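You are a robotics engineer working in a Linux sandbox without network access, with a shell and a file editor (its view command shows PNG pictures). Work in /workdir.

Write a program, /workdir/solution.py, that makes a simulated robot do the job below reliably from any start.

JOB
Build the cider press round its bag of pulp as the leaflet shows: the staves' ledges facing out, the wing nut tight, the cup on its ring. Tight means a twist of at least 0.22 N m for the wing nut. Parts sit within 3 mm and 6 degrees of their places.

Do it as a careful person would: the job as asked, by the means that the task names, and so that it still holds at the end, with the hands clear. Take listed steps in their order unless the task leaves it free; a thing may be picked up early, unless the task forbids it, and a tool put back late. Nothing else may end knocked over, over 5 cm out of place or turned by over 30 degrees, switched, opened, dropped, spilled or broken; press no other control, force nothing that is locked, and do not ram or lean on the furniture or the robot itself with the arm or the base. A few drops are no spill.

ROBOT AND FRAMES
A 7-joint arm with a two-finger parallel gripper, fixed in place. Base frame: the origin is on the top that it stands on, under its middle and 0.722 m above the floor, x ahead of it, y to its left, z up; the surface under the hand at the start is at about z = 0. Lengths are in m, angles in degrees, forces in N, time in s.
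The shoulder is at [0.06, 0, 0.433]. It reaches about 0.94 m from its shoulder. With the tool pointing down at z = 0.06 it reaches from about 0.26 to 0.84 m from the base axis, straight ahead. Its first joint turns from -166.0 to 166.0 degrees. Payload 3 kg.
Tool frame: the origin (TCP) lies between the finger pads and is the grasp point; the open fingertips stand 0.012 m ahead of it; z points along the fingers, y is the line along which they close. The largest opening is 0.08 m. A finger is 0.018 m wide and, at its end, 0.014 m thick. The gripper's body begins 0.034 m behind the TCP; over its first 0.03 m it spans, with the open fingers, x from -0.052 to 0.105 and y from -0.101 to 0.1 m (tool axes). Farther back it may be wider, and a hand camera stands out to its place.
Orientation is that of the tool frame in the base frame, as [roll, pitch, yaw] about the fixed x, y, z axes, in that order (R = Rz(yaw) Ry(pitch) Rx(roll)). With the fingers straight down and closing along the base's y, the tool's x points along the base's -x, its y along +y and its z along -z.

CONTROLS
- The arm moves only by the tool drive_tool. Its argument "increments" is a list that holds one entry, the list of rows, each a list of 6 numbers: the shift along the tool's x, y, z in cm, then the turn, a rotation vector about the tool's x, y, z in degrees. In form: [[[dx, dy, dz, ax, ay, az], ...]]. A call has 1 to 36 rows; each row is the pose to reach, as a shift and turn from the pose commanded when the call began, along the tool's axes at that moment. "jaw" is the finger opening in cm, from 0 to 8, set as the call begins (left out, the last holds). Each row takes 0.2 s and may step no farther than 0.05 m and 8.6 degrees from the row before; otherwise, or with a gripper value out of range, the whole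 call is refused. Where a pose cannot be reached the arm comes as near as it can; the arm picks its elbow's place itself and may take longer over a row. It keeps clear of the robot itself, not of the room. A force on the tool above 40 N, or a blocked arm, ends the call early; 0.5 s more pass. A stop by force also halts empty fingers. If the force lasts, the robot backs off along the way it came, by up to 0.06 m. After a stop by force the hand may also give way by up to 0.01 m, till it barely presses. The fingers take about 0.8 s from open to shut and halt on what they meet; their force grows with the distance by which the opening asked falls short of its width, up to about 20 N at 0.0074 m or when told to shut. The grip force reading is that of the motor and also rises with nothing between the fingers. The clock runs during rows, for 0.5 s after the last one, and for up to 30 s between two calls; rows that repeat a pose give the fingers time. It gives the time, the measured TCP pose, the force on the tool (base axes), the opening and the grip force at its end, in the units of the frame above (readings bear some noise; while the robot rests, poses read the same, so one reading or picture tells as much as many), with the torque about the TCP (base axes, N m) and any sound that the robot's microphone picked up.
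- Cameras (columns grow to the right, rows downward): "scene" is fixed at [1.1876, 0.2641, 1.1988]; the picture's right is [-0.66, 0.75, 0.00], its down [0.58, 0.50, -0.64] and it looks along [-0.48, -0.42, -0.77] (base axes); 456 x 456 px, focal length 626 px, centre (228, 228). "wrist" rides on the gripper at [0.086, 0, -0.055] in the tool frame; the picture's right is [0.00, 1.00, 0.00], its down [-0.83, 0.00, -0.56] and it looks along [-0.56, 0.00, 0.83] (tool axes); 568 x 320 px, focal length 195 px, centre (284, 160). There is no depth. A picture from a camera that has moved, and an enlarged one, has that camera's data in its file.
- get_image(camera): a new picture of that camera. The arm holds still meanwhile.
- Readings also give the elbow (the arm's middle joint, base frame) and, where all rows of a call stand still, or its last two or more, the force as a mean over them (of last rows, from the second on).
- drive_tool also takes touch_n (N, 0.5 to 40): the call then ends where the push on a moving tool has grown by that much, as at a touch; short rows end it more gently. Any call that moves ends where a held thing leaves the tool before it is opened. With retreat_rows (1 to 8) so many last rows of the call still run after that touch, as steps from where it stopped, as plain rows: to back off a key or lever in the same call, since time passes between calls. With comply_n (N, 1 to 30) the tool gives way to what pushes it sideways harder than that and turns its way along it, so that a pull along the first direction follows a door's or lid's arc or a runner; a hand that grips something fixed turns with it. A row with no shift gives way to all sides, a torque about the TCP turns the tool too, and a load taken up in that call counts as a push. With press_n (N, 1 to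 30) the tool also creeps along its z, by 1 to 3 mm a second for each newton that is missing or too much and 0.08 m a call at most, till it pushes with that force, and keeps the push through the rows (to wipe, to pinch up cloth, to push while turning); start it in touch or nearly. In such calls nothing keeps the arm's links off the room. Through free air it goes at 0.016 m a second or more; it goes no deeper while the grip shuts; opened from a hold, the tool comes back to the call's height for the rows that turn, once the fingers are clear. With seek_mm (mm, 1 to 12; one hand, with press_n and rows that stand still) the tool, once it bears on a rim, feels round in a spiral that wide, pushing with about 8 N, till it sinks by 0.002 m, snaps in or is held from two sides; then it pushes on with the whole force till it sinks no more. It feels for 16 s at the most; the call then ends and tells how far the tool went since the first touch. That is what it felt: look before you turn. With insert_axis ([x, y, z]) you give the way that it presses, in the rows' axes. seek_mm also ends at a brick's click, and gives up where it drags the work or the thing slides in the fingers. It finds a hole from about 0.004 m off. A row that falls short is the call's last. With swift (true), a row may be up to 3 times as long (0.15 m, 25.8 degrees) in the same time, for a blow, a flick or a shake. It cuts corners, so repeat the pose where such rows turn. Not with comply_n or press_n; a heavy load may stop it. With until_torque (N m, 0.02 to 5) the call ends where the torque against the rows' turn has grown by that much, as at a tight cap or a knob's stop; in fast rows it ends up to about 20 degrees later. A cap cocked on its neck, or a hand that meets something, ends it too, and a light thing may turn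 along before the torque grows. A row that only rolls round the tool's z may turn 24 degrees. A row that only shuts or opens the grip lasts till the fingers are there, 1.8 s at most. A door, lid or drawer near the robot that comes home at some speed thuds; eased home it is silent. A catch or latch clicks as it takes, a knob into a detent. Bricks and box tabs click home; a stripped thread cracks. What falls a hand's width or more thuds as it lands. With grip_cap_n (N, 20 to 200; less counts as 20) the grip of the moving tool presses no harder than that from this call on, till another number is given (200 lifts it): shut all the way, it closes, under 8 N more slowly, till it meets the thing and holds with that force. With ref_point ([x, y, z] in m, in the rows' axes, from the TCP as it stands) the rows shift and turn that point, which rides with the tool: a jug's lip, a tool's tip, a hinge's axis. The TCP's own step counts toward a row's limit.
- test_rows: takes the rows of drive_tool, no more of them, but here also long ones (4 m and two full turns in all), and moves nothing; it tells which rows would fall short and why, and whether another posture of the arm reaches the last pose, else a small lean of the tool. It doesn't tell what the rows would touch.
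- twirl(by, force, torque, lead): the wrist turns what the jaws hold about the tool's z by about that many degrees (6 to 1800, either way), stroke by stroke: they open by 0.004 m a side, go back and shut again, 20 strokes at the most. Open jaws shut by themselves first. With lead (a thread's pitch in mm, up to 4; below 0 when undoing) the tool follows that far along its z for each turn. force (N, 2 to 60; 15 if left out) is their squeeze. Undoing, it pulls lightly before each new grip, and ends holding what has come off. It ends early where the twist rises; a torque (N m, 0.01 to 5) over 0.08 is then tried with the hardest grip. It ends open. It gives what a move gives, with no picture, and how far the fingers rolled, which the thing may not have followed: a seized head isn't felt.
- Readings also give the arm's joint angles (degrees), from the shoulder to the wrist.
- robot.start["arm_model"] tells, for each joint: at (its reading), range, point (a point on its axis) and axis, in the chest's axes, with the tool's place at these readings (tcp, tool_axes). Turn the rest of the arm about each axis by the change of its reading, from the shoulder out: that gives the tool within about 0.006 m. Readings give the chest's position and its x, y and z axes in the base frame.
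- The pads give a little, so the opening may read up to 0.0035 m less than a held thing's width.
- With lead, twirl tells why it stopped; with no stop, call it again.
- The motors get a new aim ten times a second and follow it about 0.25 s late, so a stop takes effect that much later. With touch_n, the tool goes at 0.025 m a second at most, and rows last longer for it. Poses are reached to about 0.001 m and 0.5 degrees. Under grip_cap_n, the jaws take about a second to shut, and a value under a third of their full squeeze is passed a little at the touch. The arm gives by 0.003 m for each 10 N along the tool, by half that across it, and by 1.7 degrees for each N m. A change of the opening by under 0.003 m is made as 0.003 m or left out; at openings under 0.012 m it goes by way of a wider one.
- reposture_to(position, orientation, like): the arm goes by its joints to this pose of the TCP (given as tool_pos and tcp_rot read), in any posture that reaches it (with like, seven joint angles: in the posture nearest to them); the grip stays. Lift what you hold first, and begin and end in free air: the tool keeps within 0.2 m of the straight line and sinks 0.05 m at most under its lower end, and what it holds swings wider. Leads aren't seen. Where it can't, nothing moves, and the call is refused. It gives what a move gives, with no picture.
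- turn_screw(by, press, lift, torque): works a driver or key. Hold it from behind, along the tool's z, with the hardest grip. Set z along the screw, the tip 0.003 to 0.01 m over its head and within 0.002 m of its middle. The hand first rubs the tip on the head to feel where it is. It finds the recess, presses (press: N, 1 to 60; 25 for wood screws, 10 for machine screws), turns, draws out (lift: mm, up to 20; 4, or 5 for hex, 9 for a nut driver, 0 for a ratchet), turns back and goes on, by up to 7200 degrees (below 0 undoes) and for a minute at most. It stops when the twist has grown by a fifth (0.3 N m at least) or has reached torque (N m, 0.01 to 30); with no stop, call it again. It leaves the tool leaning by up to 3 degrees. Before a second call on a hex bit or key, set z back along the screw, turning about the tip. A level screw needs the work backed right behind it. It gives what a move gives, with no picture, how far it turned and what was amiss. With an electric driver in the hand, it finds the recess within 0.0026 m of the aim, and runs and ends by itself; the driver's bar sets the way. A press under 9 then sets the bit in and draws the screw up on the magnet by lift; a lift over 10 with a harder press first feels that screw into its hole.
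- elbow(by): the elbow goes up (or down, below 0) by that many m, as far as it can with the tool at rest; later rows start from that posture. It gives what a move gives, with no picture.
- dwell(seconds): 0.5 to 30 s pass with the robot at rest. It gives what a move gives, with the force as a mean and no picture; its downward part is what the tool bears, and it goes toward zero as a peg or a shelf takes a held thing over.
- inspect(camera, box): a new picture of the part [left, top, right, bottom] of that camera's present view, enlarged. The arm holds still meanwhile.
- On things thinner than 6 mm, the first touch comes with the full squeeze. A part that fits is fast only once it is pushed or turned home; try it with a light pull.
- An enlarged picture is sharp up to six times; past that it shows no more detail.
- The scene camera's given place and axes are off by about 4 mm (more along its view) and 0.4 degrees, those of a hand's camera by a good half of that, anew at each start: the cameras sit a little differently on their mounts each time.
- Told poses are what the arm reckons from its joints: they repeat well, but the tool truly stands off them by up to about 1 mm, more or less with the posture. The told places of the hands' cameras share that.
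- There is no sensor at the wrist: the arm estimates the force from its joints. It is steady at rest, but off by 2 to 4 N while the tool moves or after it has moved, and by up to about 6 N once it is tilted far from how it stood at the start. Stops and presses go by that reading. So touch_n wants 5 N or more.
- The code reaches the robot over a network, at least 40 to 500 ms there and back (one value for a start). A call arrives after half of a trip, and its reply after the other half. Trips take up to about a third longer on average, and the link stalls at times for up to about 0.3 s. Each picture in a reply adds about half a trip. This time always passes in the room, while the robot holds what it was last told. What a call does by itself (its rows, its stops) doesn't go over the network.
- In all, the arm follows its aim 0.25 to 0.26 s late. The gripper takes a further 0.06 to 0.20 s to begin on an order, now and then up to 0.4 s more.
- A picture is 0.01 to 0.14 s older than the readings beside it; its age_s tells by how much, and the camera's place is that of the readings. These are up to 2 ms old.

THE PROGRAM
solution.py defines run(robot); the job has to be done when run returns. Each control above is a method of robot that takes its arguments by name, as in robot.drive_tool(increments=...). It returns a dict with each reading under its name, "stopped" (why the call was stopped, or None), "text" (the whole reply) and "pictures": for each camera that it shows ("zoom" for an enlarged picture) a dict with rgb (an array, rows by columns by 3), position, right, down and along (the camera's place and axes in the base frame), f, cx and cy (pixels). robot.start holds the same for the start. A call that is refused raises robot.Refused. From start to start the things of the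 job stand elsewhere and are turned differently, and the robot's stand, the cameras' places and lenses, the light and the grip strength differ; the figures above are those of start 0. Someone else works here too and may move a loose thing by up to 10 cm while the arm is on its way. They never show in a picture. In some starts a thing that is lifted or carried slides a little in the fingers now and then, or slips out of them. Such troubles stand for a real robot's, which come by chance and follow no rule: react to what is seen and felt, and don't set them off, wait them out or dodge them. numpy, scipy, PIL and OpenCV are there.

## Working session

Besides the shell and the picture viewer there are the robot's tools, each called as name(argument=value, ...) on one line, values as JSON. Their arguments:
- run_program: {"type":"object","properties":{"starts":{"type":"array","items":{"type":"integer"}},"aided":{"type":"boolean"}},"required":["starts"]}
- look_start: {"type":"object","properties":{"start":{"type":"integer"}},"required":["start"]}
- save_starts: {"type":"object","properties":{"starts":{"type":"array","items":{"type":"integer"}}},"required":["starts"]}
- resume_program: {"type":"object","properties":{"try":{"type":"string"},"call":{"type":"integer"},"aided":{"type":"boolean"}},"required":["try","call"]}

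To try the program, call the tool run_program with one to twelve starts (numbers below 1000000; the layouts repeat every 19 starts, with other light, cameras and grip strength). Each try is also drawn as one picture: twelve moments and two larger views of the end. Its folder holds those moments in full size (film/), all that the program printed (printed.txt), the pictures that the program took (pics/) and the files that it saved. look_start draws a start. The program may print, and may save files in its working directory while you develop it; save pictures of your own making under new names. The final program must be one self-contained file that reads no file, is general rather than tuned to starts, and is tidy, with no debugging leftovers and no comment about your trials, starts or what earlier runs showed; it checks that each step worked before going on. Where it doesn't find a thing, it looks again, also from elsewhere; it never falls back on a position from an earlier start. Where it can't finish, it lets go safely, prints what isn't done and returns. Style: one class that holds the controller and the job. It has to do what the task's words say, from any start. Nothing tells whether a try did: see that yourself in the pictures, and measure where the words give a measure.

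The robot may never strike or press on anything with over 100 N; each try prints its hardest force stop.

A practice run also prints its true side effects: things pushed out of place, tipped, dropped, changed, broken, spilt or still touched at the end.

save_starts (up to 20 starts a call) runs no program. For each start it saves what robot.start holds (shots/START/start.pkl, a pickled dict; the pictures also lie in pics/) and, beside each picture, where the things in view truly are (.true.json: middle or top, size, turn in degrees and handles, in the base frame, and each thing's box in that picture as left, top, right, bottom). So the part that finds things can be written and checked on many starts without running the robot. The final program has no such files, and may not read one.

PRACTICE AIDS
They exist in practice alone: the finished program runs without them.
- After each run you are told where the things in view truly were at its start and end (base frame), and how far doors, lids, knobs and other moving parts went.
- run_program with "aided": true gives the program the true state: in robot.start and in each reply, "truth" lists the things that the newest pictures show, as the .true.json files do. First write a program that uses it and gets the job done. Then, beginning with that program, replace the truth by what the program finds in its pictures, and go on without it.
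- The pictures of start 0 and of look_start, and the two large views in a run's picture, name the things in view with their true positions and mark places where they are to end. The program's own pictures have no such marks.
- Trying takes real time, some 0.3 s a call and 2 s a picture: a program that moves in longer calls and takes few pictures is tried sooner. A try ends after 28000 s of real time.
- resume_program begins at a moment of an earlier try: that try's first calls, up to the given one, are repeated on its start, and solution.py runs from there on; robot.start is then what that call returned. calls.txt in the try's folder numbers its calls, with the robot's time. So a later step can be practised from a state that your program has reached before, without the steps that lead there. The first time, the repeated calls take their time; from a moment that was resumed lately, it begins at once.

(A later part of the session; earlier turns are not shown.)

```bash
cd /workdir; cat dev/p6_control.py dev/p7_plan.py
```

```text
# ---------------------------------------------------------------- the controller and the job

RUN_UP = np.array([1.5, 1.5, 5]) * MM
PITCH, STROKE, TIGHT = 1.6 * MM, (-80, 100), 0.4
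Mishap, Impasse = InterruptedError, LookupError


class CiderPress:
    """Drives the robot through the leaflet's steps."""

    def __init__(self, robot):
        self.robot = robot
        self.random = np.random.default_rng(0)
        self.limits = np.array(robot.start["arm_model"]["range"]).T
        self.mount = np.eye(4)
        self.things = [make_thing("pedestal", np.eye(4))]
        self.focal = robot.start["pictures"]["wrist"]["f"]
        self.caution, self.failed = 1.0, []
        self.mat = self.stand = None
        self.held = self.hold = self.grip = None
        self.opening = robot.start["width"]
        self.note(robot.start)
        self.aim = self.above = self.tool

    # ------------------------------------------------------------ moving

    def note(self, reply):
        self.tool = pose(reply["tool_pos"], Rotation.from_euler("xyz", reply["tcp_rot"], degrees=True).as_matrix())
        self.joints = np.array(reply["joint angles"])
        self.force, self.torque = np.array(reply["ft_force"]), np.array(reply["ft_torque"])
        self.width = reply["width"]
        self.stopped = reply["stopped"]
        self.reply = reply
        log_stop(self)
        if self.held and self.width < max(self.grip.width - 0.005, 0.3 * self.grip.width):
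            part, self.held, self.aim = self.held, None, self.tool
            part.pose, part.lost = self.tool @ self.hold, True
            raise Mishap(f"the {part.name} slipped out of the fingers")

    def rows(self, poses):
        twists = [twist_between(np.eye(4), inverse(self.aim) @ p) for p in poses]
        return [[np.r_[100 * t[:3], np.degrees(t[3:])].round(4).tolist() for t in twists]]

    def move(self, *targets, stride=0.025, swing=7.0, rest=0, **options):
        """Moves the tool in straight lines. Only a move that feels its way (options) may be stopped."""
        poses = [self.aim]
        for target in targets:
            start = poses[-1]
            distance, degrees = gap(start, target)
            count = int(max(distance / stride, degrees / swing)) + 1
            poses += [twisted(start, twist_between(start, target) * (k + 1) / count) for k in range(count)]
        poses = poses[1:] + poses[-1:] * rest
        while poses:
            part, poses = poses[:36], poses[36:]
            self.note(self.robot.drive_tool(increments=self.rows(part), **options))
            distance, degrees = gap(self.tool, part[-1])
            if self.stopped or distance > 0.008 or degrees > 4:
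                self.aim = self.tool
                if options:
                    return
                raise Mishap(f"the hand did not get where it was to go: {self.stopped}")
            self.aim = part[-1]

    def jaws(self, opening, **options):
        self.opening = min(opening, 0.08)
        self.move(self.aim, jaw=round(100 * self.opening, 3), **options)

    def travel(self, joints):
        """Takes the arm to that posture through free air."""
        clutter = self.clutter()
        route = self.route(self.joints, joints, clutter)
        if route is None:
            raise Mishap("no free way for the arm")
        for posture in route:
            self.swing_to(posture)

    def swing_to(self, joints, splits=2):
        """Goes to the posture by the joints, in stages where the tool's path would bulge or sag."""
        places = link_poses(np.linspace(self.joints, joints, 9))[:, 7, :3, 3]
        bulge = np.linalg.norm(places - np.linspace(places[0], places[-1], 9), axis=1).max()
        if bulge > 0.14 or places[:, 2].min() < places[[0, -1], 2].min() - 0.03:
            self.swing_to((self.joints + joints) / 2, splits)
            self.swing_to(joints, splits)
            return
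        target = link_poses(joints)[7]
        angles = Rotation.from_matrix(target[:3, :3]).as_euler("xyz", degrees=True)
        try:
            reply = self.robot.reposture_to(position=target[:3, 3].tolist(), orientation=angles.tolist(), like=joints.tolist())
        except self.robot.Refused as refusal:
            log("refused", self.joints, joints, refusal)
            if not splits:
                raise Mishap(f"the arm refused a posture: {refusal}") from refusal
            self.swing_to((self.joints + joints) / 2, splits - 1)
            self.swing_to(joints, splits - 1)
            return
        self.above = None
        self.note(reply)
        log_swing(self, joints)
        arrived = not self.stopped and gap(self.tool, target)[0] < 0.01
        self.aim = self.above = target if arrived else self.tool
        if not arrived:
            raise Mishap(f"the arm was stopped on its way: {self.stopped}")

    # ------------------------------------------------------------ room for the arm and the hand

    def others(self, *skipped):
        return [t for t in self.things if t is not self.held and not any(t is s for s in skipped)]

    def clutter(self, *skipped):
        return make_clutter(self.others(*skipped))

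    def floor(self, points):
        """Height up to which the room under the points counts as taken."""
        return ground(self.mat, points, 0.004) if self.mat else np.full(points.shape[:-1], 0.29)

    def room(self, centres, sizes, clutter):
        """The least free space round a set of balls (..., ball, 3)."""
        above = centres[..., 2] - self.floor(centres)
        return (np.minimum(clutter.tree.query(centres, distance_upper_bound=0.15)[0], above) - sizes).min(-1)

    def arm_room(self, joints, clutter):
        """Free space round the arm's links, and between the hand and the arm."""
        frames = link_poses(joints)
        balls = arm_balls(frames)
        hand = np.einsum("nij,kj->nki", frames[:, 7, :3, :3], HAND_BALLS[:, :3]) + frames[:, None, 7, :3, 3]
        outer, sizes = np.concatenate([balls[:, 10:], hand], 1), np.r_[BALL_SIZE[10:], HAND_BALLS[:, 3]]
        column = np.clip(outer[..., 2:], 0.1, SHOULDER[2]) * Z + SHOULDER * (X + Y)
        girth = np.interp(outer[..., 2], (0.12, 0.2), (0.078, 0.06))
        to_column = (np.linalg.norm(outer - column, axis=2) - girth - sizes).min(1)
        to_arm = np.linalg.norm(outer[:, :, None] - balls[:, None, :4], axis=3) - BALL_SIZE[:4] - sizes[:, None]
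        to_wrist = np.linalg.norm(hand[:, :, None] - balls[:, None, 7:11], axis=3) - BALL_SIZE[7:11] - HAND_BALLS[:, 3:]
        return np.minimum.reduce([self.room(balls, BALL_SIZE, clutter), to_column, to_arm.min((1, 2)), to_wrist.min((1, 2)) + 0.02])

    def air(self, tools, clutter):
        """Free space round the hand, and what it carries, at tool poses on its way."""
        balls = HAND_BALLS
        if self.held:
            points = carry(self.hold, self.held.shape.marks)
            balls = np.r_[balls, np.c_[points, np.full(len(points), 0.006)]]
        centres = np.einsum("nij,kj->nki", tools[:, :3, :3], balls[:, :3]) + tools[:, None, :3, 3]
        return self.room(centres, balls[:, 3], clutter)

    def hand_room(self, tool, opening, clutter, sweep=0):
        """Free space round the hand's true shape, up to 0.02 m. The fingertips may go near the ground."""
        hand = hand_shape(round(opening / MM), sweep)
        corners = carry(tool, hand.corners)
        height = corners[:, 2] - self.floor(corners)
        least = min(0.02, np.where(hand.corners[:, 2] > 0, 8 * (height - 0.7 * MM), height).min())
        return least if least < 0 else clearance(hand, tool, clutter, least)

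    def strain(self, joints):
        """How awkward postures are: near the joints' ends, stretched, or with the elbow aside."""
        spare = np.minimum(joints - self.limits[0], self.limits[1] - joints)
        return (np.sum(np.maximum(1 - spare / 25, 0) ** 2, -1) + np.maximum(1 - joints[..., 3] / 55, 0) ** 2 * 3
                + (np.maximum(joints[..., 3] - 152, 0) / 8) ** 2 + (joints[..., 2] / 110) ** 2 + (joints[..., 4] / 200) ** 2)

    def postures(self, *tools):
        """The rows of postures that take the tool through those poses, the easiest first."""
        joints = np.stack([solve_arm(tool, ROLLS).reshape(-1, 7) for tool in tools], 1)
        valid = ((joints > self.limits[0] + 4) & (joints < self.limits[1] - 4)).all((1, 2)) & (joints[..., 3] > 36).all(1)
        joints = joints[valid & (np.abs(np.diff(joints, axis=1)) < 50).all((1, 2))]
        return joints[np.argsort(self.strain(joints).max(1))]

    def freedom(self, joints, clutter):
        """Free space round the arm, the hand and its load in each posture."""
        return np.minimum(self.air(link_poses(joints)[:, 7], clutter), self.arm_room(joints, clutter) + 0.012)

    def free_stretch(self, start, end, ends, clutter):
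        """How far a line of postures keeps its height and its distance, or at least gains them near the route's ends."""
        joints = np.linspace(start, end, int(np.abs(end - start).max() / 2) + 3)
        places = link_poses(joints)[:, 7, :3, 3]
        gone = np.linalg.norm(places[:, None] - ends.places, axis=2)
        needed = np.minimum(0.022, (ends.freedom - 0.003 + 0.1 * gone).min(1))
        lowest = np.minimum(0.18, (ends.places[:, 2] - 0.01 + 0.3 * gone).min(1))
        blocked = np.flatnonzero((self.freedom(joints, clutter) < needed) | (places[:, 2] < lowest))
        return joints[max(blocked[0] - 3, 0)] if len(blocked) else end

    def raised(self, joints, height):
        """The posture most like that one with the tool higher up, and nearer to a handy reach."""
        tool = link_poses(joints)[7]
        out = (tool[:3, 3] - SHOULDER) * (X + Y)
        inward = np.clip(0.45 - np.linalg.norm(out), -height, height) * unit(out) / 2
        options = np.r_[self.postures(pose(inward + height * Z) @ tool)[:, 0], [joints]]
        return options[np.argmin(np.abs(options - joints).max(1)[:-1] + 10 * self.strain(options[:-1])) if len(options) > 1 else 0]

    def route(self, start, end, clutter):
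        """The postures by which to go to the end: by way of raised ones, or else as two trees of them find."""
        both = np.array([start, end])
        ends = Record(places=link_poses(both)[:, 7, :3, 3], freedom=self.freedom(both, clutter))
        trees = [[start]], [[end]]

        def grow(tree, aim):
            path = min(tree, key=lambda path: np.linalg.norm((path[-1] - aim) * JOINT_WEIGHTS))
            tree.append([*path, self.free_stretch(path[-1], aim, ends, clutter)])
            return tree[-1][-1]

        for attempt in range(400):
            side = attempt % 2
            if attempt < 7:
                aim = self.raised(both[side], 0.07 * ((attempt + 1) // 2)) if attempt else start
            else:
                near = trees[side][self.random.integers(len(trees[side]))][-1]
                toward = (both[1 - side] - near) * self.random.random((16, 7)) + self.random.normal(0, 30, (16, 7))
                aims = np.clip(near + toward * self.random.uniform(0.2, 1), self.limits[0] + 6, self.limits[1] - [6, 6, 6, 16, 6, 6, 6])
                aim = aims[np.argmax(np.minimum(self.freedom(aims, clutter), 0.07))]
            aim = grow(trees[side], aim)
            if grow(trees[1 - side], aim) is aim:
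                path, route = [*trees[0][-1], *trees[1][-1][-2::-1]], []
                while len(path) > 1:
                    path = path[next((k for k in range(len(path) - 1, 1, -1)
                                      if self.free_stretch(path[0], path[k], ends, clutter) is path[k]), 1):]
                    route.append(path[0])
                self.tries = attempt
                return route
        return None

    # ------------------------------------------------------------ looking

    def snap(self, points=None, margin=0.01):
        """A picture by the hand's camera, enlarged to the points, or to all above the fingers."""
        box_ = np.array([93, 0, 475, 215])
        if points is not None:
            camera = Record(pose=self.tool @ CAMERA @ self.mount, f=self.focal, centre=WRIST_SIZE / 2)
            pixels = project(camera, points)
            pad = margin * camera.f / np.linalg.norm(points - camera.pose[:3, 3], axis=1).min()
            low, high = np.clip([pixels.min(0) - pad, pixels.max(0) + pad], 0, WRIST_SIZE)
            half = WRIST_SIZE * np.clip(((high - low) / WRIST_SIZE).max(), 1 / 6, 1) / 2
            middle = np.clip((low + high) / 2, half, WRIST_SIZE - half)
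            box_ = np.r_[middle - half, middle + half]
        picture = self.robot.inspect(camera="wrist", box=np.round(box_).astype(int).tolist())["pictures"]["zoom"]
        view = make_view(picture, self.mount)
        self.aim = self.tool = view.tool = view.told @ inverse(CAMERA)
        view.blockers = [Record(shape=finger_shape(round(self.width / MM)), pose=view.tool)]
        return view

    def face(self, point, eyes, merit=None):
        """Takes the camera to the best of the eyes that it can reach, looking at the point."""
        clutter, options = self.clutter(), []
        for k, eye in enumerate(eyes):
            along = unit(point - eye)
            side = unit(np.cross(along, [0.6, 0.8, 0.01]))
            frame = pose(eye, np.c_[side, np.cross(along, side), along])
            tools = np.array([frame @ turn(Z, roll) @ inverse(SIGHT) for roll in range(0, 360, 30)])
            for tool in tools[self.air(tools, clutter) > 0.02]:
                joints = self.postures(tool)[:12, 0]
                if len(joints):
                    cost = self.strain(joints) + np.abs(joints - self.joints).max(1) / 70
                    options.append((cost.min() - (0 if merit is None else merit[k]), joints[cost.argmin()]))
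        for _, joints in sorted(options, key=lambda option: option[0])[:40]:
            if self.arm_room(joints[None], clutter)[0] > 0.02 and self.route(self.joints, joints, clutter):
                try:
                    self.travel(joints)
                    return True
                except Mishap as mishap:
                    print(f"Setback: {mishap}.")
        return False

    def survey_spots(self):
        """Points of the table to look at: those on or near the mat as the scene camera shows it."""
        spots = np.array([(x, y, 0) for x in np.arange(-0.3, 0.95, 0.2) for y in np.arange(-0.9, 0.95, 0.2)])
        reach = np.linalg.norm(spots[:, :2] - SHOULDER[:2], axis=1)
        spots = spots[(reach > 0.13) & (reach < 0.9)]
        scene = make_view(self.robot.start["pictures"]["scene"])
        cells = np.stack([*np.meshgrid(np.arange(-0.5, 1.2, 0.01), np.arange(-1.2, 1.2, 0.01)), np.zeros((240, 170))], -1)
        green = is_green(sample(scene, cells)) & in_frame(scene, cells) & (np.linalg.norm(cells, axis=2) < 1.1)
        green = cv2.morphologyEx(green.astype(np.uint8), cv2.MORPH_OPEN, np.ones((5, 5)))
        if green.sum() > 1000:
            spots = spots[cKDTree(cells[green > 0]).query(spots)[0] < 0.19]
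        return spots

    def survey(self, scatter=0.0):
        """Pictures of the whole table from above."""
        views, spots = [], [spot + self.random.normal(0, scatter, 3) * (X + Y) for spot in self.survey_spots()]
        while spots:
            here = (self.tool @ CAMERA)[:3, 3]
            spot = spots.pop(int(np.argmin([np.linalg.norm((s - here)[:2]) + 0.3 * np.radians(bearing(s - SHOULDER))
                                            for s in spots])))
            outward = unit((spot - SHOULDER) * (X + Y))
            aside = np.array([0, -0.1, 0.1, -0.2, 0.2, 0.3])
            if self.face(spot, [spot + 0.45 * Z + a * outward for a in aside], -6 * np.abs(aside)):
                views.append(self.snap())
        return views

    # ------------------------------------------------------------ choosing grips

    def station(self, name, ways, grip, clutter, seated):
        """How the hand can serve a part at the end of one of its ways: come or go open, go or come loaded."""
        tool = ways[0][-1] @ grip.pose
        if tool[2, 2] > -0.45 or not clears_part(name, grip):
            return None
        least, options = self.caution * (1.3 if seated else 2.5) * MM, []
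        for play in (0.002, 0.004) if seated else (0.0035, 0.006, 0.01):
            opening = min(grip.width + 2 * play, 0.08)
            room = self.hand_room(tool, opening, clutter, 70)
            if room < least:
                break
            options.append((0.006 / room + (0.002 if seated else 0.006) / play, opening, room))
        if not options or not len(self.postures(tool)):
            return None
        cost, opening, room = min(options)
        cost += 2 * (1 + tool[2, 2]) + 2 * (seated and name == "stave" and grip.pose[0, 0] < 0)
        for rank, way in enumerate(ways):
            parts = [twisted(a, twist_between(a, b) * share) for a, b in zip(way, way[1:]) for share in (0, 0.4, 0.7, 0.9)]
            if any(self.hand_room(at @ grip.pose, grip.width, clutter) < least for at in parts):
                continue
            if name != "cup" and seated or self.lifts_clear(name, parts, way[-1], clutter):
                for back in (0.1, 0.06):
                    joints = self.reach(clutter, tool @ shift(z=-back), tool, *[at @ grip.pose for at in way[-2::-1]])
                    if joints is not None:
                        cost += self.strain(joints).max() + 0.3 * rank + 5 * (0.1 - back)
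                        return Record(way=way, opening=opening, room=room, back=back, joints=joints, cost=cost)
        return None

    def reach(self, clutter, *tools):
        """The easiest postures that take the tool through those poses, from the first in free air."""
        if self.air(tools[0][None], clutter)[0] > 0.01 * self.caution - 0.014:
            joints = self.postures(*tools)
            for row in joints[:len(joints) * 3 // 4 + 1:len(joints) // 16 + 1]:
                if self.arm_room(row, clutter).min() > 0.01 * self.caution:
                    return row
        return None

    def lifts_clear(self, name, poses, rest, clutter):
        least = min(clearance(SHAPES[name], rest, clutter) - MM, 0.004)
        return all(clearance(SHAPES[name], at, clutter) >= least for at in poses)

    def ways_to(self, at, grip):
        """Ways by which a loose part can come down to that pose, or be lifted from it."""
        back = -(at @ grip.pose)[:3, 2] * (X + Y)
        raised = [[shift(z=height) @ at, at] for height in (0.13, 0.07)]
        return raised + [[pose(0.1 * back + 0.09 * Z) @ at, pose(0.05 * back + 0.012 * Z) @ at, shift(z=0.008) @ at, at]]

    def served(self, name, site, grip, clutter):
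        key = (site.pose @ grip.pose + 1).round(4).tobytes()
        if key not in site.stations:
            site.stations[key] = self.station(name, site.ways or self.ways_to(site.pose, grip), grip, clutter, bool(site.seat))
        return site.stations[key]

    def best_move(self, name, start, goals, clutter):
        """The best grip and ways to take a part from its start to one of the goals."""
        best, tried = None, 0
        for grip in grips_for(name):
            if best and (tried > 30 or grip.cost + 2 > best.cost):
                break
            if goals[0].seat and not grip.final or any(grip is other for other in self.failed):
                continue
            pick = self.served(name, start, grip, clutter)
            for goal in goals if pick else ():
                if best and grip.cost + pick.cost + 0.9 > best.cost:
                    break
                drop = self.served(name, goal, grip, clutter)
                if drop and (not best or grip.cost + pick.cost + drop.cost < best.cost):
                    best = Record(grip=grip, pick=pick, drop=drop, goal=goal, cost=grip.cost + pick.cost + drop.cost)
            tried += bool(pick and best)
        return best

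    def chain(self, name, start, levels, clutter):
        """The first of the moves that take a part through one site of each level, with the cost of the worst."""
        stages = levels[0]
        while stages:
            move = self.best_move(name, start, stages, clutter)
            if not move or len(levels) == 1:
                return move
            after = self.chain(name, move.goal, levels[1:], clutter)
            if after and after.pick.cost < 5:
                move.cost = max(move.cost, after.cost)
                return move
            stages = [stage for stage in stages if stage.stations is not move.goal.stations]
        return None

    def free_spot(self, thing, clutter):
        """A level, handy place with room all round, to set a part down and grip it anew."""
        spots = lattice(self.mat.pose @ shift(0, 0.07), 0.45, 0.3, 0.02).reshape(-1, 3)
        border = 0.1 if thing.name == "hoop" else 0.06
        spots = spots[ground(self.mat, spots, border) == ground(self.mat, spots, -border)]
        spots[:, 2] = ground(self.mat, spots)
        room = np.minimum(cKDTree(clutter.marks[:2].T).query(spots[:, :2])[0], 0.15)
        reach = np.linalg.norm((spots - SHOULDER)[:, :2], axis=1)
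        return spots[np.argmax(room - 3 * (reach - 0.52) ** 2 + self.random.normal(0, 0.004, len(spots)))]

    def stages(self, thing, seat, spot, attitude):
        """Sites for the part at that spot, at all turns."""
        rest, stations = resting(thing.shape, attitude), {}
        if thing.name in ROUND and abs(attitude[2, 2]) > 0.7:
            return [site(pose(spot) @ rest @ twin, stations=stations) for twin in seat.twins]
        return [site(pose(spot) @ turn(Z, yaw) @ rest) for yaw in range(0, 360, 30)]

    def seats(self, seat):
        """Sites for a part in its seat, each way round that it fits."""
        stand, stations = self.stand.pose, {}
        return [site(stand @ seat.pose @ twin, [[stand @ at @ twin for at in way] for way in seat.ways], seat, stations)
                for twin in seat.twins]

    def plan_drop(self, goal, seat):
        """How to put the part down as it lies in the fingers: at the goal if that can be done, else on a free spot."""
        part, clutter = self.held, self.clutter()
        grip = Record(pose=inverse(self.hold), width=self.grip.width, clear=True)
        choices = [self.seats(seat) if goal.seat else [site(goal.pose)]] if goal else []
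        for attitude in (UPRIGHT, squared(part.pose)) * 3:
            choices.append(self.stages(part, seat, self.free_spot(part, clutter), attitude))
        for sites, self.caution in product(choices, (1.0, 0.6, 0.3)):
            drops = [Record(**vars(drop), goal=place) for place in sites
                     for drop in [self.station(part.name, place.ways or self.ways_to(place.pose, grip), grip, clutter,
                                               bool(place.seat))] if drop]
            for drop in sorted(drops, key=lambda d: d.cost + np.abs(d.joints[-1] - self.joints).max() / 300)[:2]:
                if self.route(self.joints, drop.joints[-1], clutter):
                    return drop
        raise Impasse(f"there is nowhere to put the {part.name} down")

    def plan(self, things, seat, last=None):
        """The next move toward filling the seat, and the part that it is for.

        A part goes straight to the seat if it can, else by way of free spots, else it is first dragged clear.
        What the last move was meant to make possible is tried first.
        """
        name, rounds = seat.name, [(things, caution, (0, 1, 1, 2)) for caution in (1.0, 0.6, 0.3)]
        if last and last.goal and not last.goal.seat:
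            rounds = [([last.thing], caution, (0, 1, 1)[:2 * last.depth - 1]) for caution in (1.0, 0.6)] + rounds
        for parts, self.caution, depths in rounds:
            seats, clutter = self.seats(seat), self.clutter(*parts)
            easiest = min((grip.cost + drop.cost for grip in grips_for(name) if grip.final for goal in seats[:4]
                           for drop in [self.served(name, goal, grip, clutter)] if drop), default=None)
            if easiest is None:
                continue
            starts = [(thing, site(thing.pose), self.clutter(thing)) for thing in parts]
            options = []
            for depth, (thing, start, clutter) in product(depths, starts):
                spot, attitudes = self.free_spot(thing, clutter), [squared(thing.pose), UPRIGHT][2 - depth:]
                levels = [self.stages(thing, seat, spot, attitude) for attitude in attitudes]
                move = self.chain(name, start, [*levels, seats], clutter)
                if move:
                    move.thing, move.depth, move.cost = thing, depth, move.cost + 2.5 * depth
                    options.append(move)
                    if move.cost < easiest + 5 + 2.5 * depth:
                        break
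            if options:
                return min(options, key=lambda option: option.cost)
            for thing, _, clutter in starts if parts is things else ():
                move = self.plan_drag(thing, clutter)
                if move:
                    return move
        raise Impasse(f"there is no way to bring a {name} to its place")

    def cramp(self, name, at, clutter):
        """A rough measure of how much stands in the way of the plainest grips on a part at that pose."""
        grips = [grip for grip in grips_for(name) if at[2, :3] @ grip.pose[:3, 2] < -0.85]
        counts = [np.sum(gaps_to(hand_shape(round(grip.width / MM) + 8, 70), at @ grip.pose, clutter.marks) < 0.008)
                  for grip in grips[::len(grips) // 14 + 1]]
        return np.sqrt(min(counts)) + 40 * max(0.28 - np.linalg.norm((at[:3, 3] - SHOULDER)[:2]), 0)

    def slides(self, name, at, clutter):
        """The free ways for a part over the ground, as lists of motions, each with whether it turns."""
        middle, corners = carry(at, SHAPES[name].centre), SHAPES[name].corners
        level = ground(self.mat, middle)
        for toward, speed, twist in product(range(0, 360, 30), (0.015, 0.005), (0,) if name in ROUND else (0, -12, 12)):
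            motions = []
            for k in range(9 if twist or speed > 0.01 else 0):
                motion = pose(middle + k * speed * heading(toward)) @ turn(Z, k * twist) @ pose(-middle)
                if (ground(self.mat, carry(motion, middle), -0.01) < level * (k > 0)
                        or ground(self.mat, carry(motion @ at, corners)).max() > ground(self.mat, carry(at, corners)).max()
                        or not self.lifts_clear(name, [motion @ at], at, clutter)):
                    break
                motions.append(motion)
            yield motions, bool(twist)

    def drags(self, name, at, clutter):
        """The drags that the arm can make, each with the best hold for it."""
        holds = []
        for tool, opening, firm in presses(name, at, int(1000 / self.caution ** 2), self.random):
            room = self.hand_room(tool, opening, clutter, 70)
            joints = self.reach(clutter, tool @ shift(z=-0.08), tool) if room > 0.004 * self.caution and len(holds) < 150 else None
            if joints is not None:
                holds.append((0.01 / room + self.strain(joints).max() + 3 * (1 + tool[2, 2]) - firm, tool, opening, firm))
        holds.sort(key=lambda hold: hold[0])
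        for motions, turns in self.slides(name, at, clutter):
            done = 1
            for _, tool, opening, _ in [hold for hold in holds if hold[3] or not turns][:25]:
                tools = list(takewhile(lambda t: self.hand_room(t, opening, clutter, 70) > 0.004 * self.caution,
                                       (motion @ tool for motion in motions)))
                joints = None
                while len(tools) > done and joints is None:
                    joints = self.reach(clutter, tool @ shift(z=-0.08), tool, tools[len(tools) // 2], tools[-1])
                    tools = tools[:-2] if joints is None else tools
                for k in range(done, len(tools)):
                    yield Record(goal=None, tools=tools[:k + 1], opening=opening, end=motions[k] @ at, joints=joints)
                done = max(done, len(tools))
                if done >= len(motions):
                    break

    def plan_drag(self, thing, clutter):
        """The first of the drags that bring a cramped part to where it can be gripped."""
        name, untried = thing.name, [(0, thing.pose, None)]
        for _ in range(5):
            if not untried:
                break
            _, at, first = untried.pop(0)
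            options = [(self.cramp(name, drag.end, clutter) + 0.2 * len(drag.tools)
                        + on_brink(make_thing(name, drag.end), self.mat), drag.end, first or drag)
                       for drag in self.drags(name, at, clutter)]
            for _, end, drag in sorted(options, key=lambda option: option[0])[:25]:
                picks = (self.served(name, site(end), grip, clutter) for grip in grips_for(name)[::3])
                if any(pick and pick.cost < 4 / self.caution for pick in picks):
                    drag.thing = thing
                    return drag
            untried = sorted([option for option in untried + options if np.greater(gap(option[1], at), (0.025, 20)).any()],
                             key=lambda option: option[0])
        return None
```

```bash
cd /workdir; cat dev/p4_shapes.py dev/p4b_grips.py
```

```text
# ---------------------------------------------------------------- the things, drawn in mm

def around(solids, count):
    return [carry(turn(Z, 360 * k / count), solid) for k in range(count) for solid in solids]


def stand_shape():
    socket = [box(68, 71, -20, 20, 65, 83), box(50.7, 53.4, -16.7, 16.7, 65, 83),
              box(53.4, 68, 16.7, 20, 65, 83), box(53.4, 68, -20, -16.7, 65, 83)]
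    spout = [box(80, 106, -12.1, 12.1, 61.5, 65), box(84, 106, 9.2, 12.1, 65, 73), box(84, 106, -12.1, -9.2, 65, 73)]
    return make_shape([box(-95, 150, -88, 88, 0, 15.8), lathe((86.2, 58), (86.2, 65), sides=48),
                       *tube(82.1, 86.2, 65, 76.2, 48, skip=1), *spout, *around(socket, 8)],
                      [lathe((62, 15), (62, 58)), lathe((46, 65), (50, 80), (50, 139), (45, 147)),
                       lathe((6, 147), (6, 219), (4, 222), sides=12)], circles=[(117, 18.3, 28.5, 1)])


def mat_shape():
    """The green mat with the rack and the leaflet that stand on it."""
    ribs = [box(162 + 66 * k, 203 + 66 * k, y - 3.3, y + 3.3, 9, 25) for k in range(4) for y in (136, 157.4, 204, 225.4)]
    leaflet = [(x, y, z) for x in (-410, 11) for y, z in ((-62, 13), (-218, 285), (-221, 283), (-65, 9))]
    easel = [(x, y, z) for x in (-410, 11) for y, z in ((-70, 9), (-259, 9), (-215, 270))]
    return make_shape([box(-469, 469, -259, 259, 0, 9), *ribs, leaflet], [easel], piece=12, grain=7, above=11)


def stave_shape():
    tongue = [(x, y, z) for y in (-15.9, 15.9)
              for x, z in ((-6.5, 83), (1.7, 83), (1.7, 101), (-0.8, 105), (-5.2, 105), (-6.5, 103.5))]
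    return make_shape([box(-6.5, 6.5, -15.9, 15.9, 0, 83), np.array(tongue)], grain=3)


def nut_shape():
    wing = [carry(shift(z=16.5) @ turn(Y, 90), lathe((5.6, 14), (5.6, 48), sides=16)),
            carry(shift(54, 0, 16.5), lathe((4.2, -9), (9, -4), (9, 4), (4.2, 9), sides=16))]
    return make_shape([lathe((15, 0), (15, 26)), *around(wing, 2)],
                      circles=[(0, 26, 6.3, 1), (0, 0, 6.3, -1)], piece=5)


SHAPES = {
    "mat": mat_shape(),
    "stand": stand_shape(),
    "stave": stave_shape(),
    "hoop": make_shape([*tube(65.3, 68.5, 0, 16, 48), *around([box(68.5, 90, -7, 7, 0, 16)], 2)]),
    "half plate": make_shape([lathe((51.2, 0), (51.2, 11), sides=20, start=-82.2, end=82.2),
                              box(19, 33, -35.5, 35.5, 11, 28)]),
    "block": make_shape([box(-43, 43, -10, 10, 0, 20)]),
    "disc": make_shape([lathe((28, 0), (28, 12))], circles=[(0, 12, 6.9, 1), (0, 0, 6.9, -1)]),
    "wing nut": nut_shape(),
    "cup": make_shape([lathe((24.2, 0), (24.5, 33.5)), lathe((26.3, 33.5), (26.3, 36))], circles=[(0, 36, 22.6, 1)]),
    "pedestal": make_shape([], [box(-200, 147, -122, 222, 58, 100), lathe((100, 0), (100, 58)),
                                carry(shift(-165, 180), lathe((45, 100), (35, 1200), sides=12))], grain=8),
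}


MAT_SIZE = np.array([0.938, 0.518])
MAT_HEIGHT = 0.009
TRAY = np.r_[lathe((88, 60), (88, 80)), [(0, 0, 222)]] * MM


def make_thing(name, at):
    return Record(name=name, shape=SHAPES[name], pose=at, seat=None, lost=False)


def corners_of(thing):
    return carry(thing.pose, thing.shape.corners)


def middle_of(thing):
    return carry(thing.pose, thing.shape.centre)


def fingers(opening):
    inner = opening / 2
    return around([box(-9, 9, inner, inner + 14, -7, 12),
                   np.r_[box(-9, 9, inner + 2, inner + 14, -7, -7), box(-10.5, 10.5, inner + 2, inner + 27, -35, -24)]], 2)


@lru_cache(maxsize=None)
def finger_shape(opening):
    """What the fingers hide from the hand's camera, with some margin."""
    return make_shape([], [(solid[:, None] + box(-1.5, 1.5, -0.5, 0.5, -1.5, 1.5)).reshape(-1, 3)
                           for solid in fingers(opening)], grain=25)


@lru_cache(maxsize=None)
def hand_shape(opening, sweep=0):
    """The hand in the tool frame, its fingers that many mm apart, with the room that it sweeps in backing off."""
    body = np.r_[box(-18, 18, -96, 96, -33, -33), box(-21, 21, -105, 105, -45, -45), box(-32, 32, -105, 105, -112, -100)]
    camera = np.array([(92 + x, y, -63 + z) for y in (-16, 16) for x, z in ((20, -3), (3, 20), (-20, 3), (-3, -20))])
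    bracket = np.r_[box(20, 20, -9, 9, -100, -86), box(85, 85, -9, 9, -74, -58)]
    flange = np.r_[lathe((48, -155), (48, -108), sides=10), box(-27, 27, -96, -96, -155, -108)]
    solids = [*fingers(opening), body, box(-53, -30, -17, 17, -80, -42), camera, bracket, flange]
    return make_shape([], [np.r_[solid, solid - sweep * Z] for solid in solids], grain=200)


# Balls that cover the hand on its way: centre in the tool frame (mm), radius (mm).
HAND_BALLS = np.array([*[(0, y, -2, 24) for y in (-40, -14, 14, 40)],
                       *[(0, y, z, 36) for y in (-80, -40, 0, 40, 80) for z in (-52, -92)],
                       (-38, 0, -62, 30), (92, 0, -63, 25), (55, 0, -80, 22), (0, -55, -130, 52)]) * MM
CAMERA = shift(0.0856, 0, -0.0537) @ turn(Y, -34.2) @ turn(Z, 90)
SIGHT = pose(CAMERA[:3, 3]) @ turn(Y, -19)
ROLLS = np.arange(-204.0, 116.0, 6.0)
EASY_POSTURE = np.array([0, -10, 0, 105, 0, 75, 0])
JOINT_WEIGHTS = np.array([1, 1, 0.7, 0.8, 0.5, 0.5, 0.25])
WRIST_SIZE = np.array([568, 320])


# ---------------------------------------------------------------- grips and places, in mm

PAD_POINTS = np.array([(x, 0, z) for x in np.arange(-7.5, 8) for z in np.arange(-6, 11.5)])
ALL_ROUND, FROM_ABOVE = range(-180, 180, 10), range(-60, 61, 10)
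ROUND = ("disc", "cup")


def pinches(frame, width, faces, xs, zs, tilts, final=()):
    """Grips that close along the frame's y on faces (x0, x1, z0, z1), with the TCP at each x and z.

    The hand leans by the tilt toward the frame's x. Only at the final tilts may it put a part in its seat.
    """
    grips, faces = [], np.array(faces)[:, None]
    frame = pose(frame[:3, 3] * MM, frame[:3, :3])
    for tilt, roll in product(tilts, (0, 180)):
        axes = turn(Y, tilt) @ turn(X, 180) @ turn(Z, roll)
        for x, z in product(xs, zs):
            pad = (carry(axes, PAD_POINTS) + (x, 0, z))[:, [0, 2]]
            contact = pad[((pad >= faces[..., [0, 2]]) & (pad < faces[..., [1, 3]])).all(2).any(0)]
            firmness = np.linalg.norm(contact.std(0)) if len(contact) > 5 else 0
            if firmness > 2 and len(contact) > 7 * min(np.ptp(faces[0, 0, :2]), 7):
                grips.append(Record(pose=frame @ shift(x * MM, 0, z * MM) @ axes, width=width * MM,
                                    contact=carry(frame, MM * np.insert(contact.mean(0), 1, 0)),
                                    final=tilt in final, clear=None, cost=(7 / firmness) ** 2 / (1 + (width > 45))))
    return grips


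def round_pinches(width, height, zs, yaws, final=()):
    return [grip for yaw in yaws for grip in pinches(turn(Z, yaw), width, [(-0.5, 0.5, 0, height)], [0], zs, FROM_ABOVE, final)]


@lru_cache(maxsize=None)
def grips_for(name):
    """All grips on a part, the firmest and best balanced first."""
    if name == "stave":
        side, back = [(-6.5, 6.5, 0, 83), (-6.5, 1.7, 83, 103)], [(-15.9, 15.9, 0, 83)]
        grips = [*pinches(np.eye(4), 31.8, side, (-2, 1.5, 7), (90, 97), FROM_ABOVE, range(0, 51)),
                 *pinches(np.eye(4), 31.8, side, (8.5, 10, 11.5), (72, 78), range(0, 61, 10), range(0, 51)),
                 *pinches(np.eye(4), 31.8, side, (-9.5, -7, 0, 7, 9.5), (70, 50, 25), ALL_ROUND, range(0, 51)),
                 *pinches(shift(-2.4) @ turn(Z, 90), 8.2, [(-15.9, 15.9, 83, 101)], (-8, 0, 8), (97, 101), ALL_ROUND),
                 *pinches(turn(Z, 90), 13, back, (-10, 0, 10), (70, 50, 25), ALL_ROUND)]
    elif name == "hoop":
        grips = [*[grip for yaw in (0, 180) for grip in
                   pinches(turn(Z, yaw), 14, [(68.5, 90, 0, 16)], (80, 83), (14, 17), FROM_ABOVE, range(-30, 31))],
                 *[grip for yaw in (30, 60, 90, 120, 150) for side in (0, 180) for grip in
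                   pinches(turn(Z, yaw + side) @ shift(66.9) @ turn(Z, 90), 3.2, [(-9, 9, 0, 16)], [0], (14, 17), (-20, 0, 20))]]
    elif name == "half plate":
        rib, across = [(-35.5, 35.5, 11, 28)], shift(26) @ turn(Z, 90)
        grips = [*pinches(across, 14, rib, (-22, -20, 20, 22), (30, 31.5, 33, 34.5), FROM_ABOVE, FROM_ABOVE),
                 *pinches(across, 14, rib, (-28, 0, 28), (25, 28), FROM_ABOVE),
                 *pinches(shift(26), 71, [(-7, 7, 11, 28)], [0], (27, 30), FROM_ABOVE)]
    elif name == "block":
        grips = pinches(np.eye(4), 20, [(-43, 43, 0, 20)], (-34, -26, -20, 0, 20, 26, 34), (15, 18, 21), FROM_ABOVE, FROM_ABOVE)
    elif name == "disc":
        grips = round_pinches(56, 12, (13.5, 15, 16.5), range(0, 180, 20), range(-40, 41))
    elif name == "cup":
        grips = round_pinches(52, 36, (26, 32, 38), range(0, 180, 20), FROM_ABOVE)
        for yaw, tilt in product(range(0, 360, 20), range(-25, 26, 5)):
            wall = turn(Z, yaw) @ shift(23.5) @ turn(Z, 90)
            for grip in pinches(wall, 5.6, [(-9, 9, 0, 36)], [tilt / 8], [37], [tilt], [tilt]):
                grips.append(grip)
                grip.cost, grip.clear = grip.cost + 4, True
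    else:
        grips = [*round_pinches(30, 26, [20], [0], [0]), *round_pinches(30, 26, [16], [0]), *round_pinches(30, 26, (16, 20), (-25, 25))]
    middle = SHAPES[name].core.mean(0)
    for grip in grips:
        grip.cost += np.linalg.norm(grip.contact - middle) / 0.05
    return sorted(grips, key=lambda grip: grip.cost)


@lru_cache(maxsize=None)
def lone_part(name):
    return make_clutter([make_thing(name, np.eye(4))])


def clears_part(name, grip):
    """Whether the hand can come into that grip without meeting the part itself."""
    if grip.clear is None:
        hand = hand_shape(round(grip.width / MM) + 5, 60)
        grip.clear = clearance(hand, grip.pose, lone_part(name)) > 0.8 * MM
    return grip.clear


def seat(name, yaw, place, symmetry, *ways):
    """Where a part belongs in the stand's frame, and the ways there as offsets from that place."""
    def at(offset):
        return turn(Z, yaw) @ pose(np.add(place, offset) * MM)

    return Record(name=name, pose=at(0), ways=[[at(offset) for offset in [*way, 0]] for way in ways],
                  twins=[turn(Z, a) for a in range(0, 360, symmetry)])


LEAFLET = [
    *[seat("stave", yaw, (60.7, 0, 65.5), 360, [(3, 0, 112), (0, 0, 22)], [(22, 0, 45), (0, 0, 22)])
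      for yaw in (0, 90, 180, 270, 45, 135, 225, 315)],
    seat("hoop", 0, (0, 0, 148.5), 180, [(0, 0, 90), (0, 0, 28)]),
    *[seat("half plate", yaw, (0.8, 0, 146.5), 360, [(4, 0, 60), (0.4, 0, 29)]) for yaw in (0, 180)],
    *[seat("block", yaw, (0, 19, 174), 180, [(0, 4, 55), (0, 0, 8)]) for yaw in (0, 180)],
    seat("disc", 0, (0, 0, 194), 20, [(0, 0, 60), (0, 0, 33)]),
    seat("wing nut", 0, (0, 0, 216), 30, [(0, 0, 44), (0, 0, 11)]),
    seat("cup", 0, (117, 0, 18.5), 5, *[[far * heading(side) + 70 * Z, near * heading(side) + 3.5 * Z, 3.5 * Z]
                                        for near, far, sides in ((32, 45, (0, -30, 30)), (34, 60, (-55, 55)), (46, 78, (-77, 77)))
                                        for side in sides]),
]


def site(at, ways=None, seat=None, stations=None):
    """A pose at which a part lies or is to lie, with what is known of how the hand can serve it there."""
    return Record(pose=at, ways=ways, seat=seat, stations={} if stations is None else stations)


def squared(at):
    """The attitude, turned by the least that brings one of its axes upright."""
    up = at[:3, np.abs(at[2, :3]).argmax()]
    return pose(axes=Rotation.align_vectors([Z * np.sign(up[2])], [up])[0].as_matrix() @ at[:3, :3])


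def presses(name, at, count, rng):
    """Ways to press on a part's top and so drag it: tool pose, opening and whether it can turn the part.

    First come those with both fingertips far apart, then that many by chance with one.
    """
    corners = SHAPES[name].corners
    heights = carry(squared(at), corners)[:, 2]
    top = carry(at, corners[heights > heights.max() - MM])
    middle, axes = top.mean(0), np.linalg.svd(top - top.mean(0))[2][:2]
    size = np.ptp(top @ axes.T, axis=0)
    for tilt, yaw in product(range(-40, 41, 10), () if name in ROUND else (90, 270)):
        attitude = turn(Z, bearing(axes[0]) + yaw) @ turn(Y, tilt) @ turn(X, 180)
        yield pose(middle) @ attitude @ shift(-0.009 * np.sign(tilt), 0, -0.012), np.clip(size[0] - 0.036, 0.012, 0.05), True
    for opening in rng.choice([0, 0.04, 0.08], count):
        attitude = turn(heading(rng.uniform(0, 360)), rng.uniform(0, 45)) @ turn(Z, rng.uniform(0, 360)) @ turn(X, 180)
        tips = carry(attitude, hand_shape(round(opening / MM)).corners)
        tips = tips[tips[:, 2] < tips[:, 2].min() + 0.0003]
        place = middle + (rng.uniform(-1, 1, 2) * np.clip(size / 2 - 0.007, 0, 0.014 if name in ROUND else 0.03)) @ axes
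        yield pose(place - tips.mean(0)) @ attitude, opening, False


def misfit(stand, seat, at):
    """Distance and angle by which a part at that pose is off its seat on the stand."""
    off = inverse(stand @ seat.pose) @ at
    distance = np.linalg.norm(carry(off, SHAPES[seat.name].centre) - SHAPES[seat.name].centre)
    return distance, angle(off[:3, 2], Z) if len(seat.twins) > 2 else min(gap(off, twin)[1] for twin in seat.twins)
```

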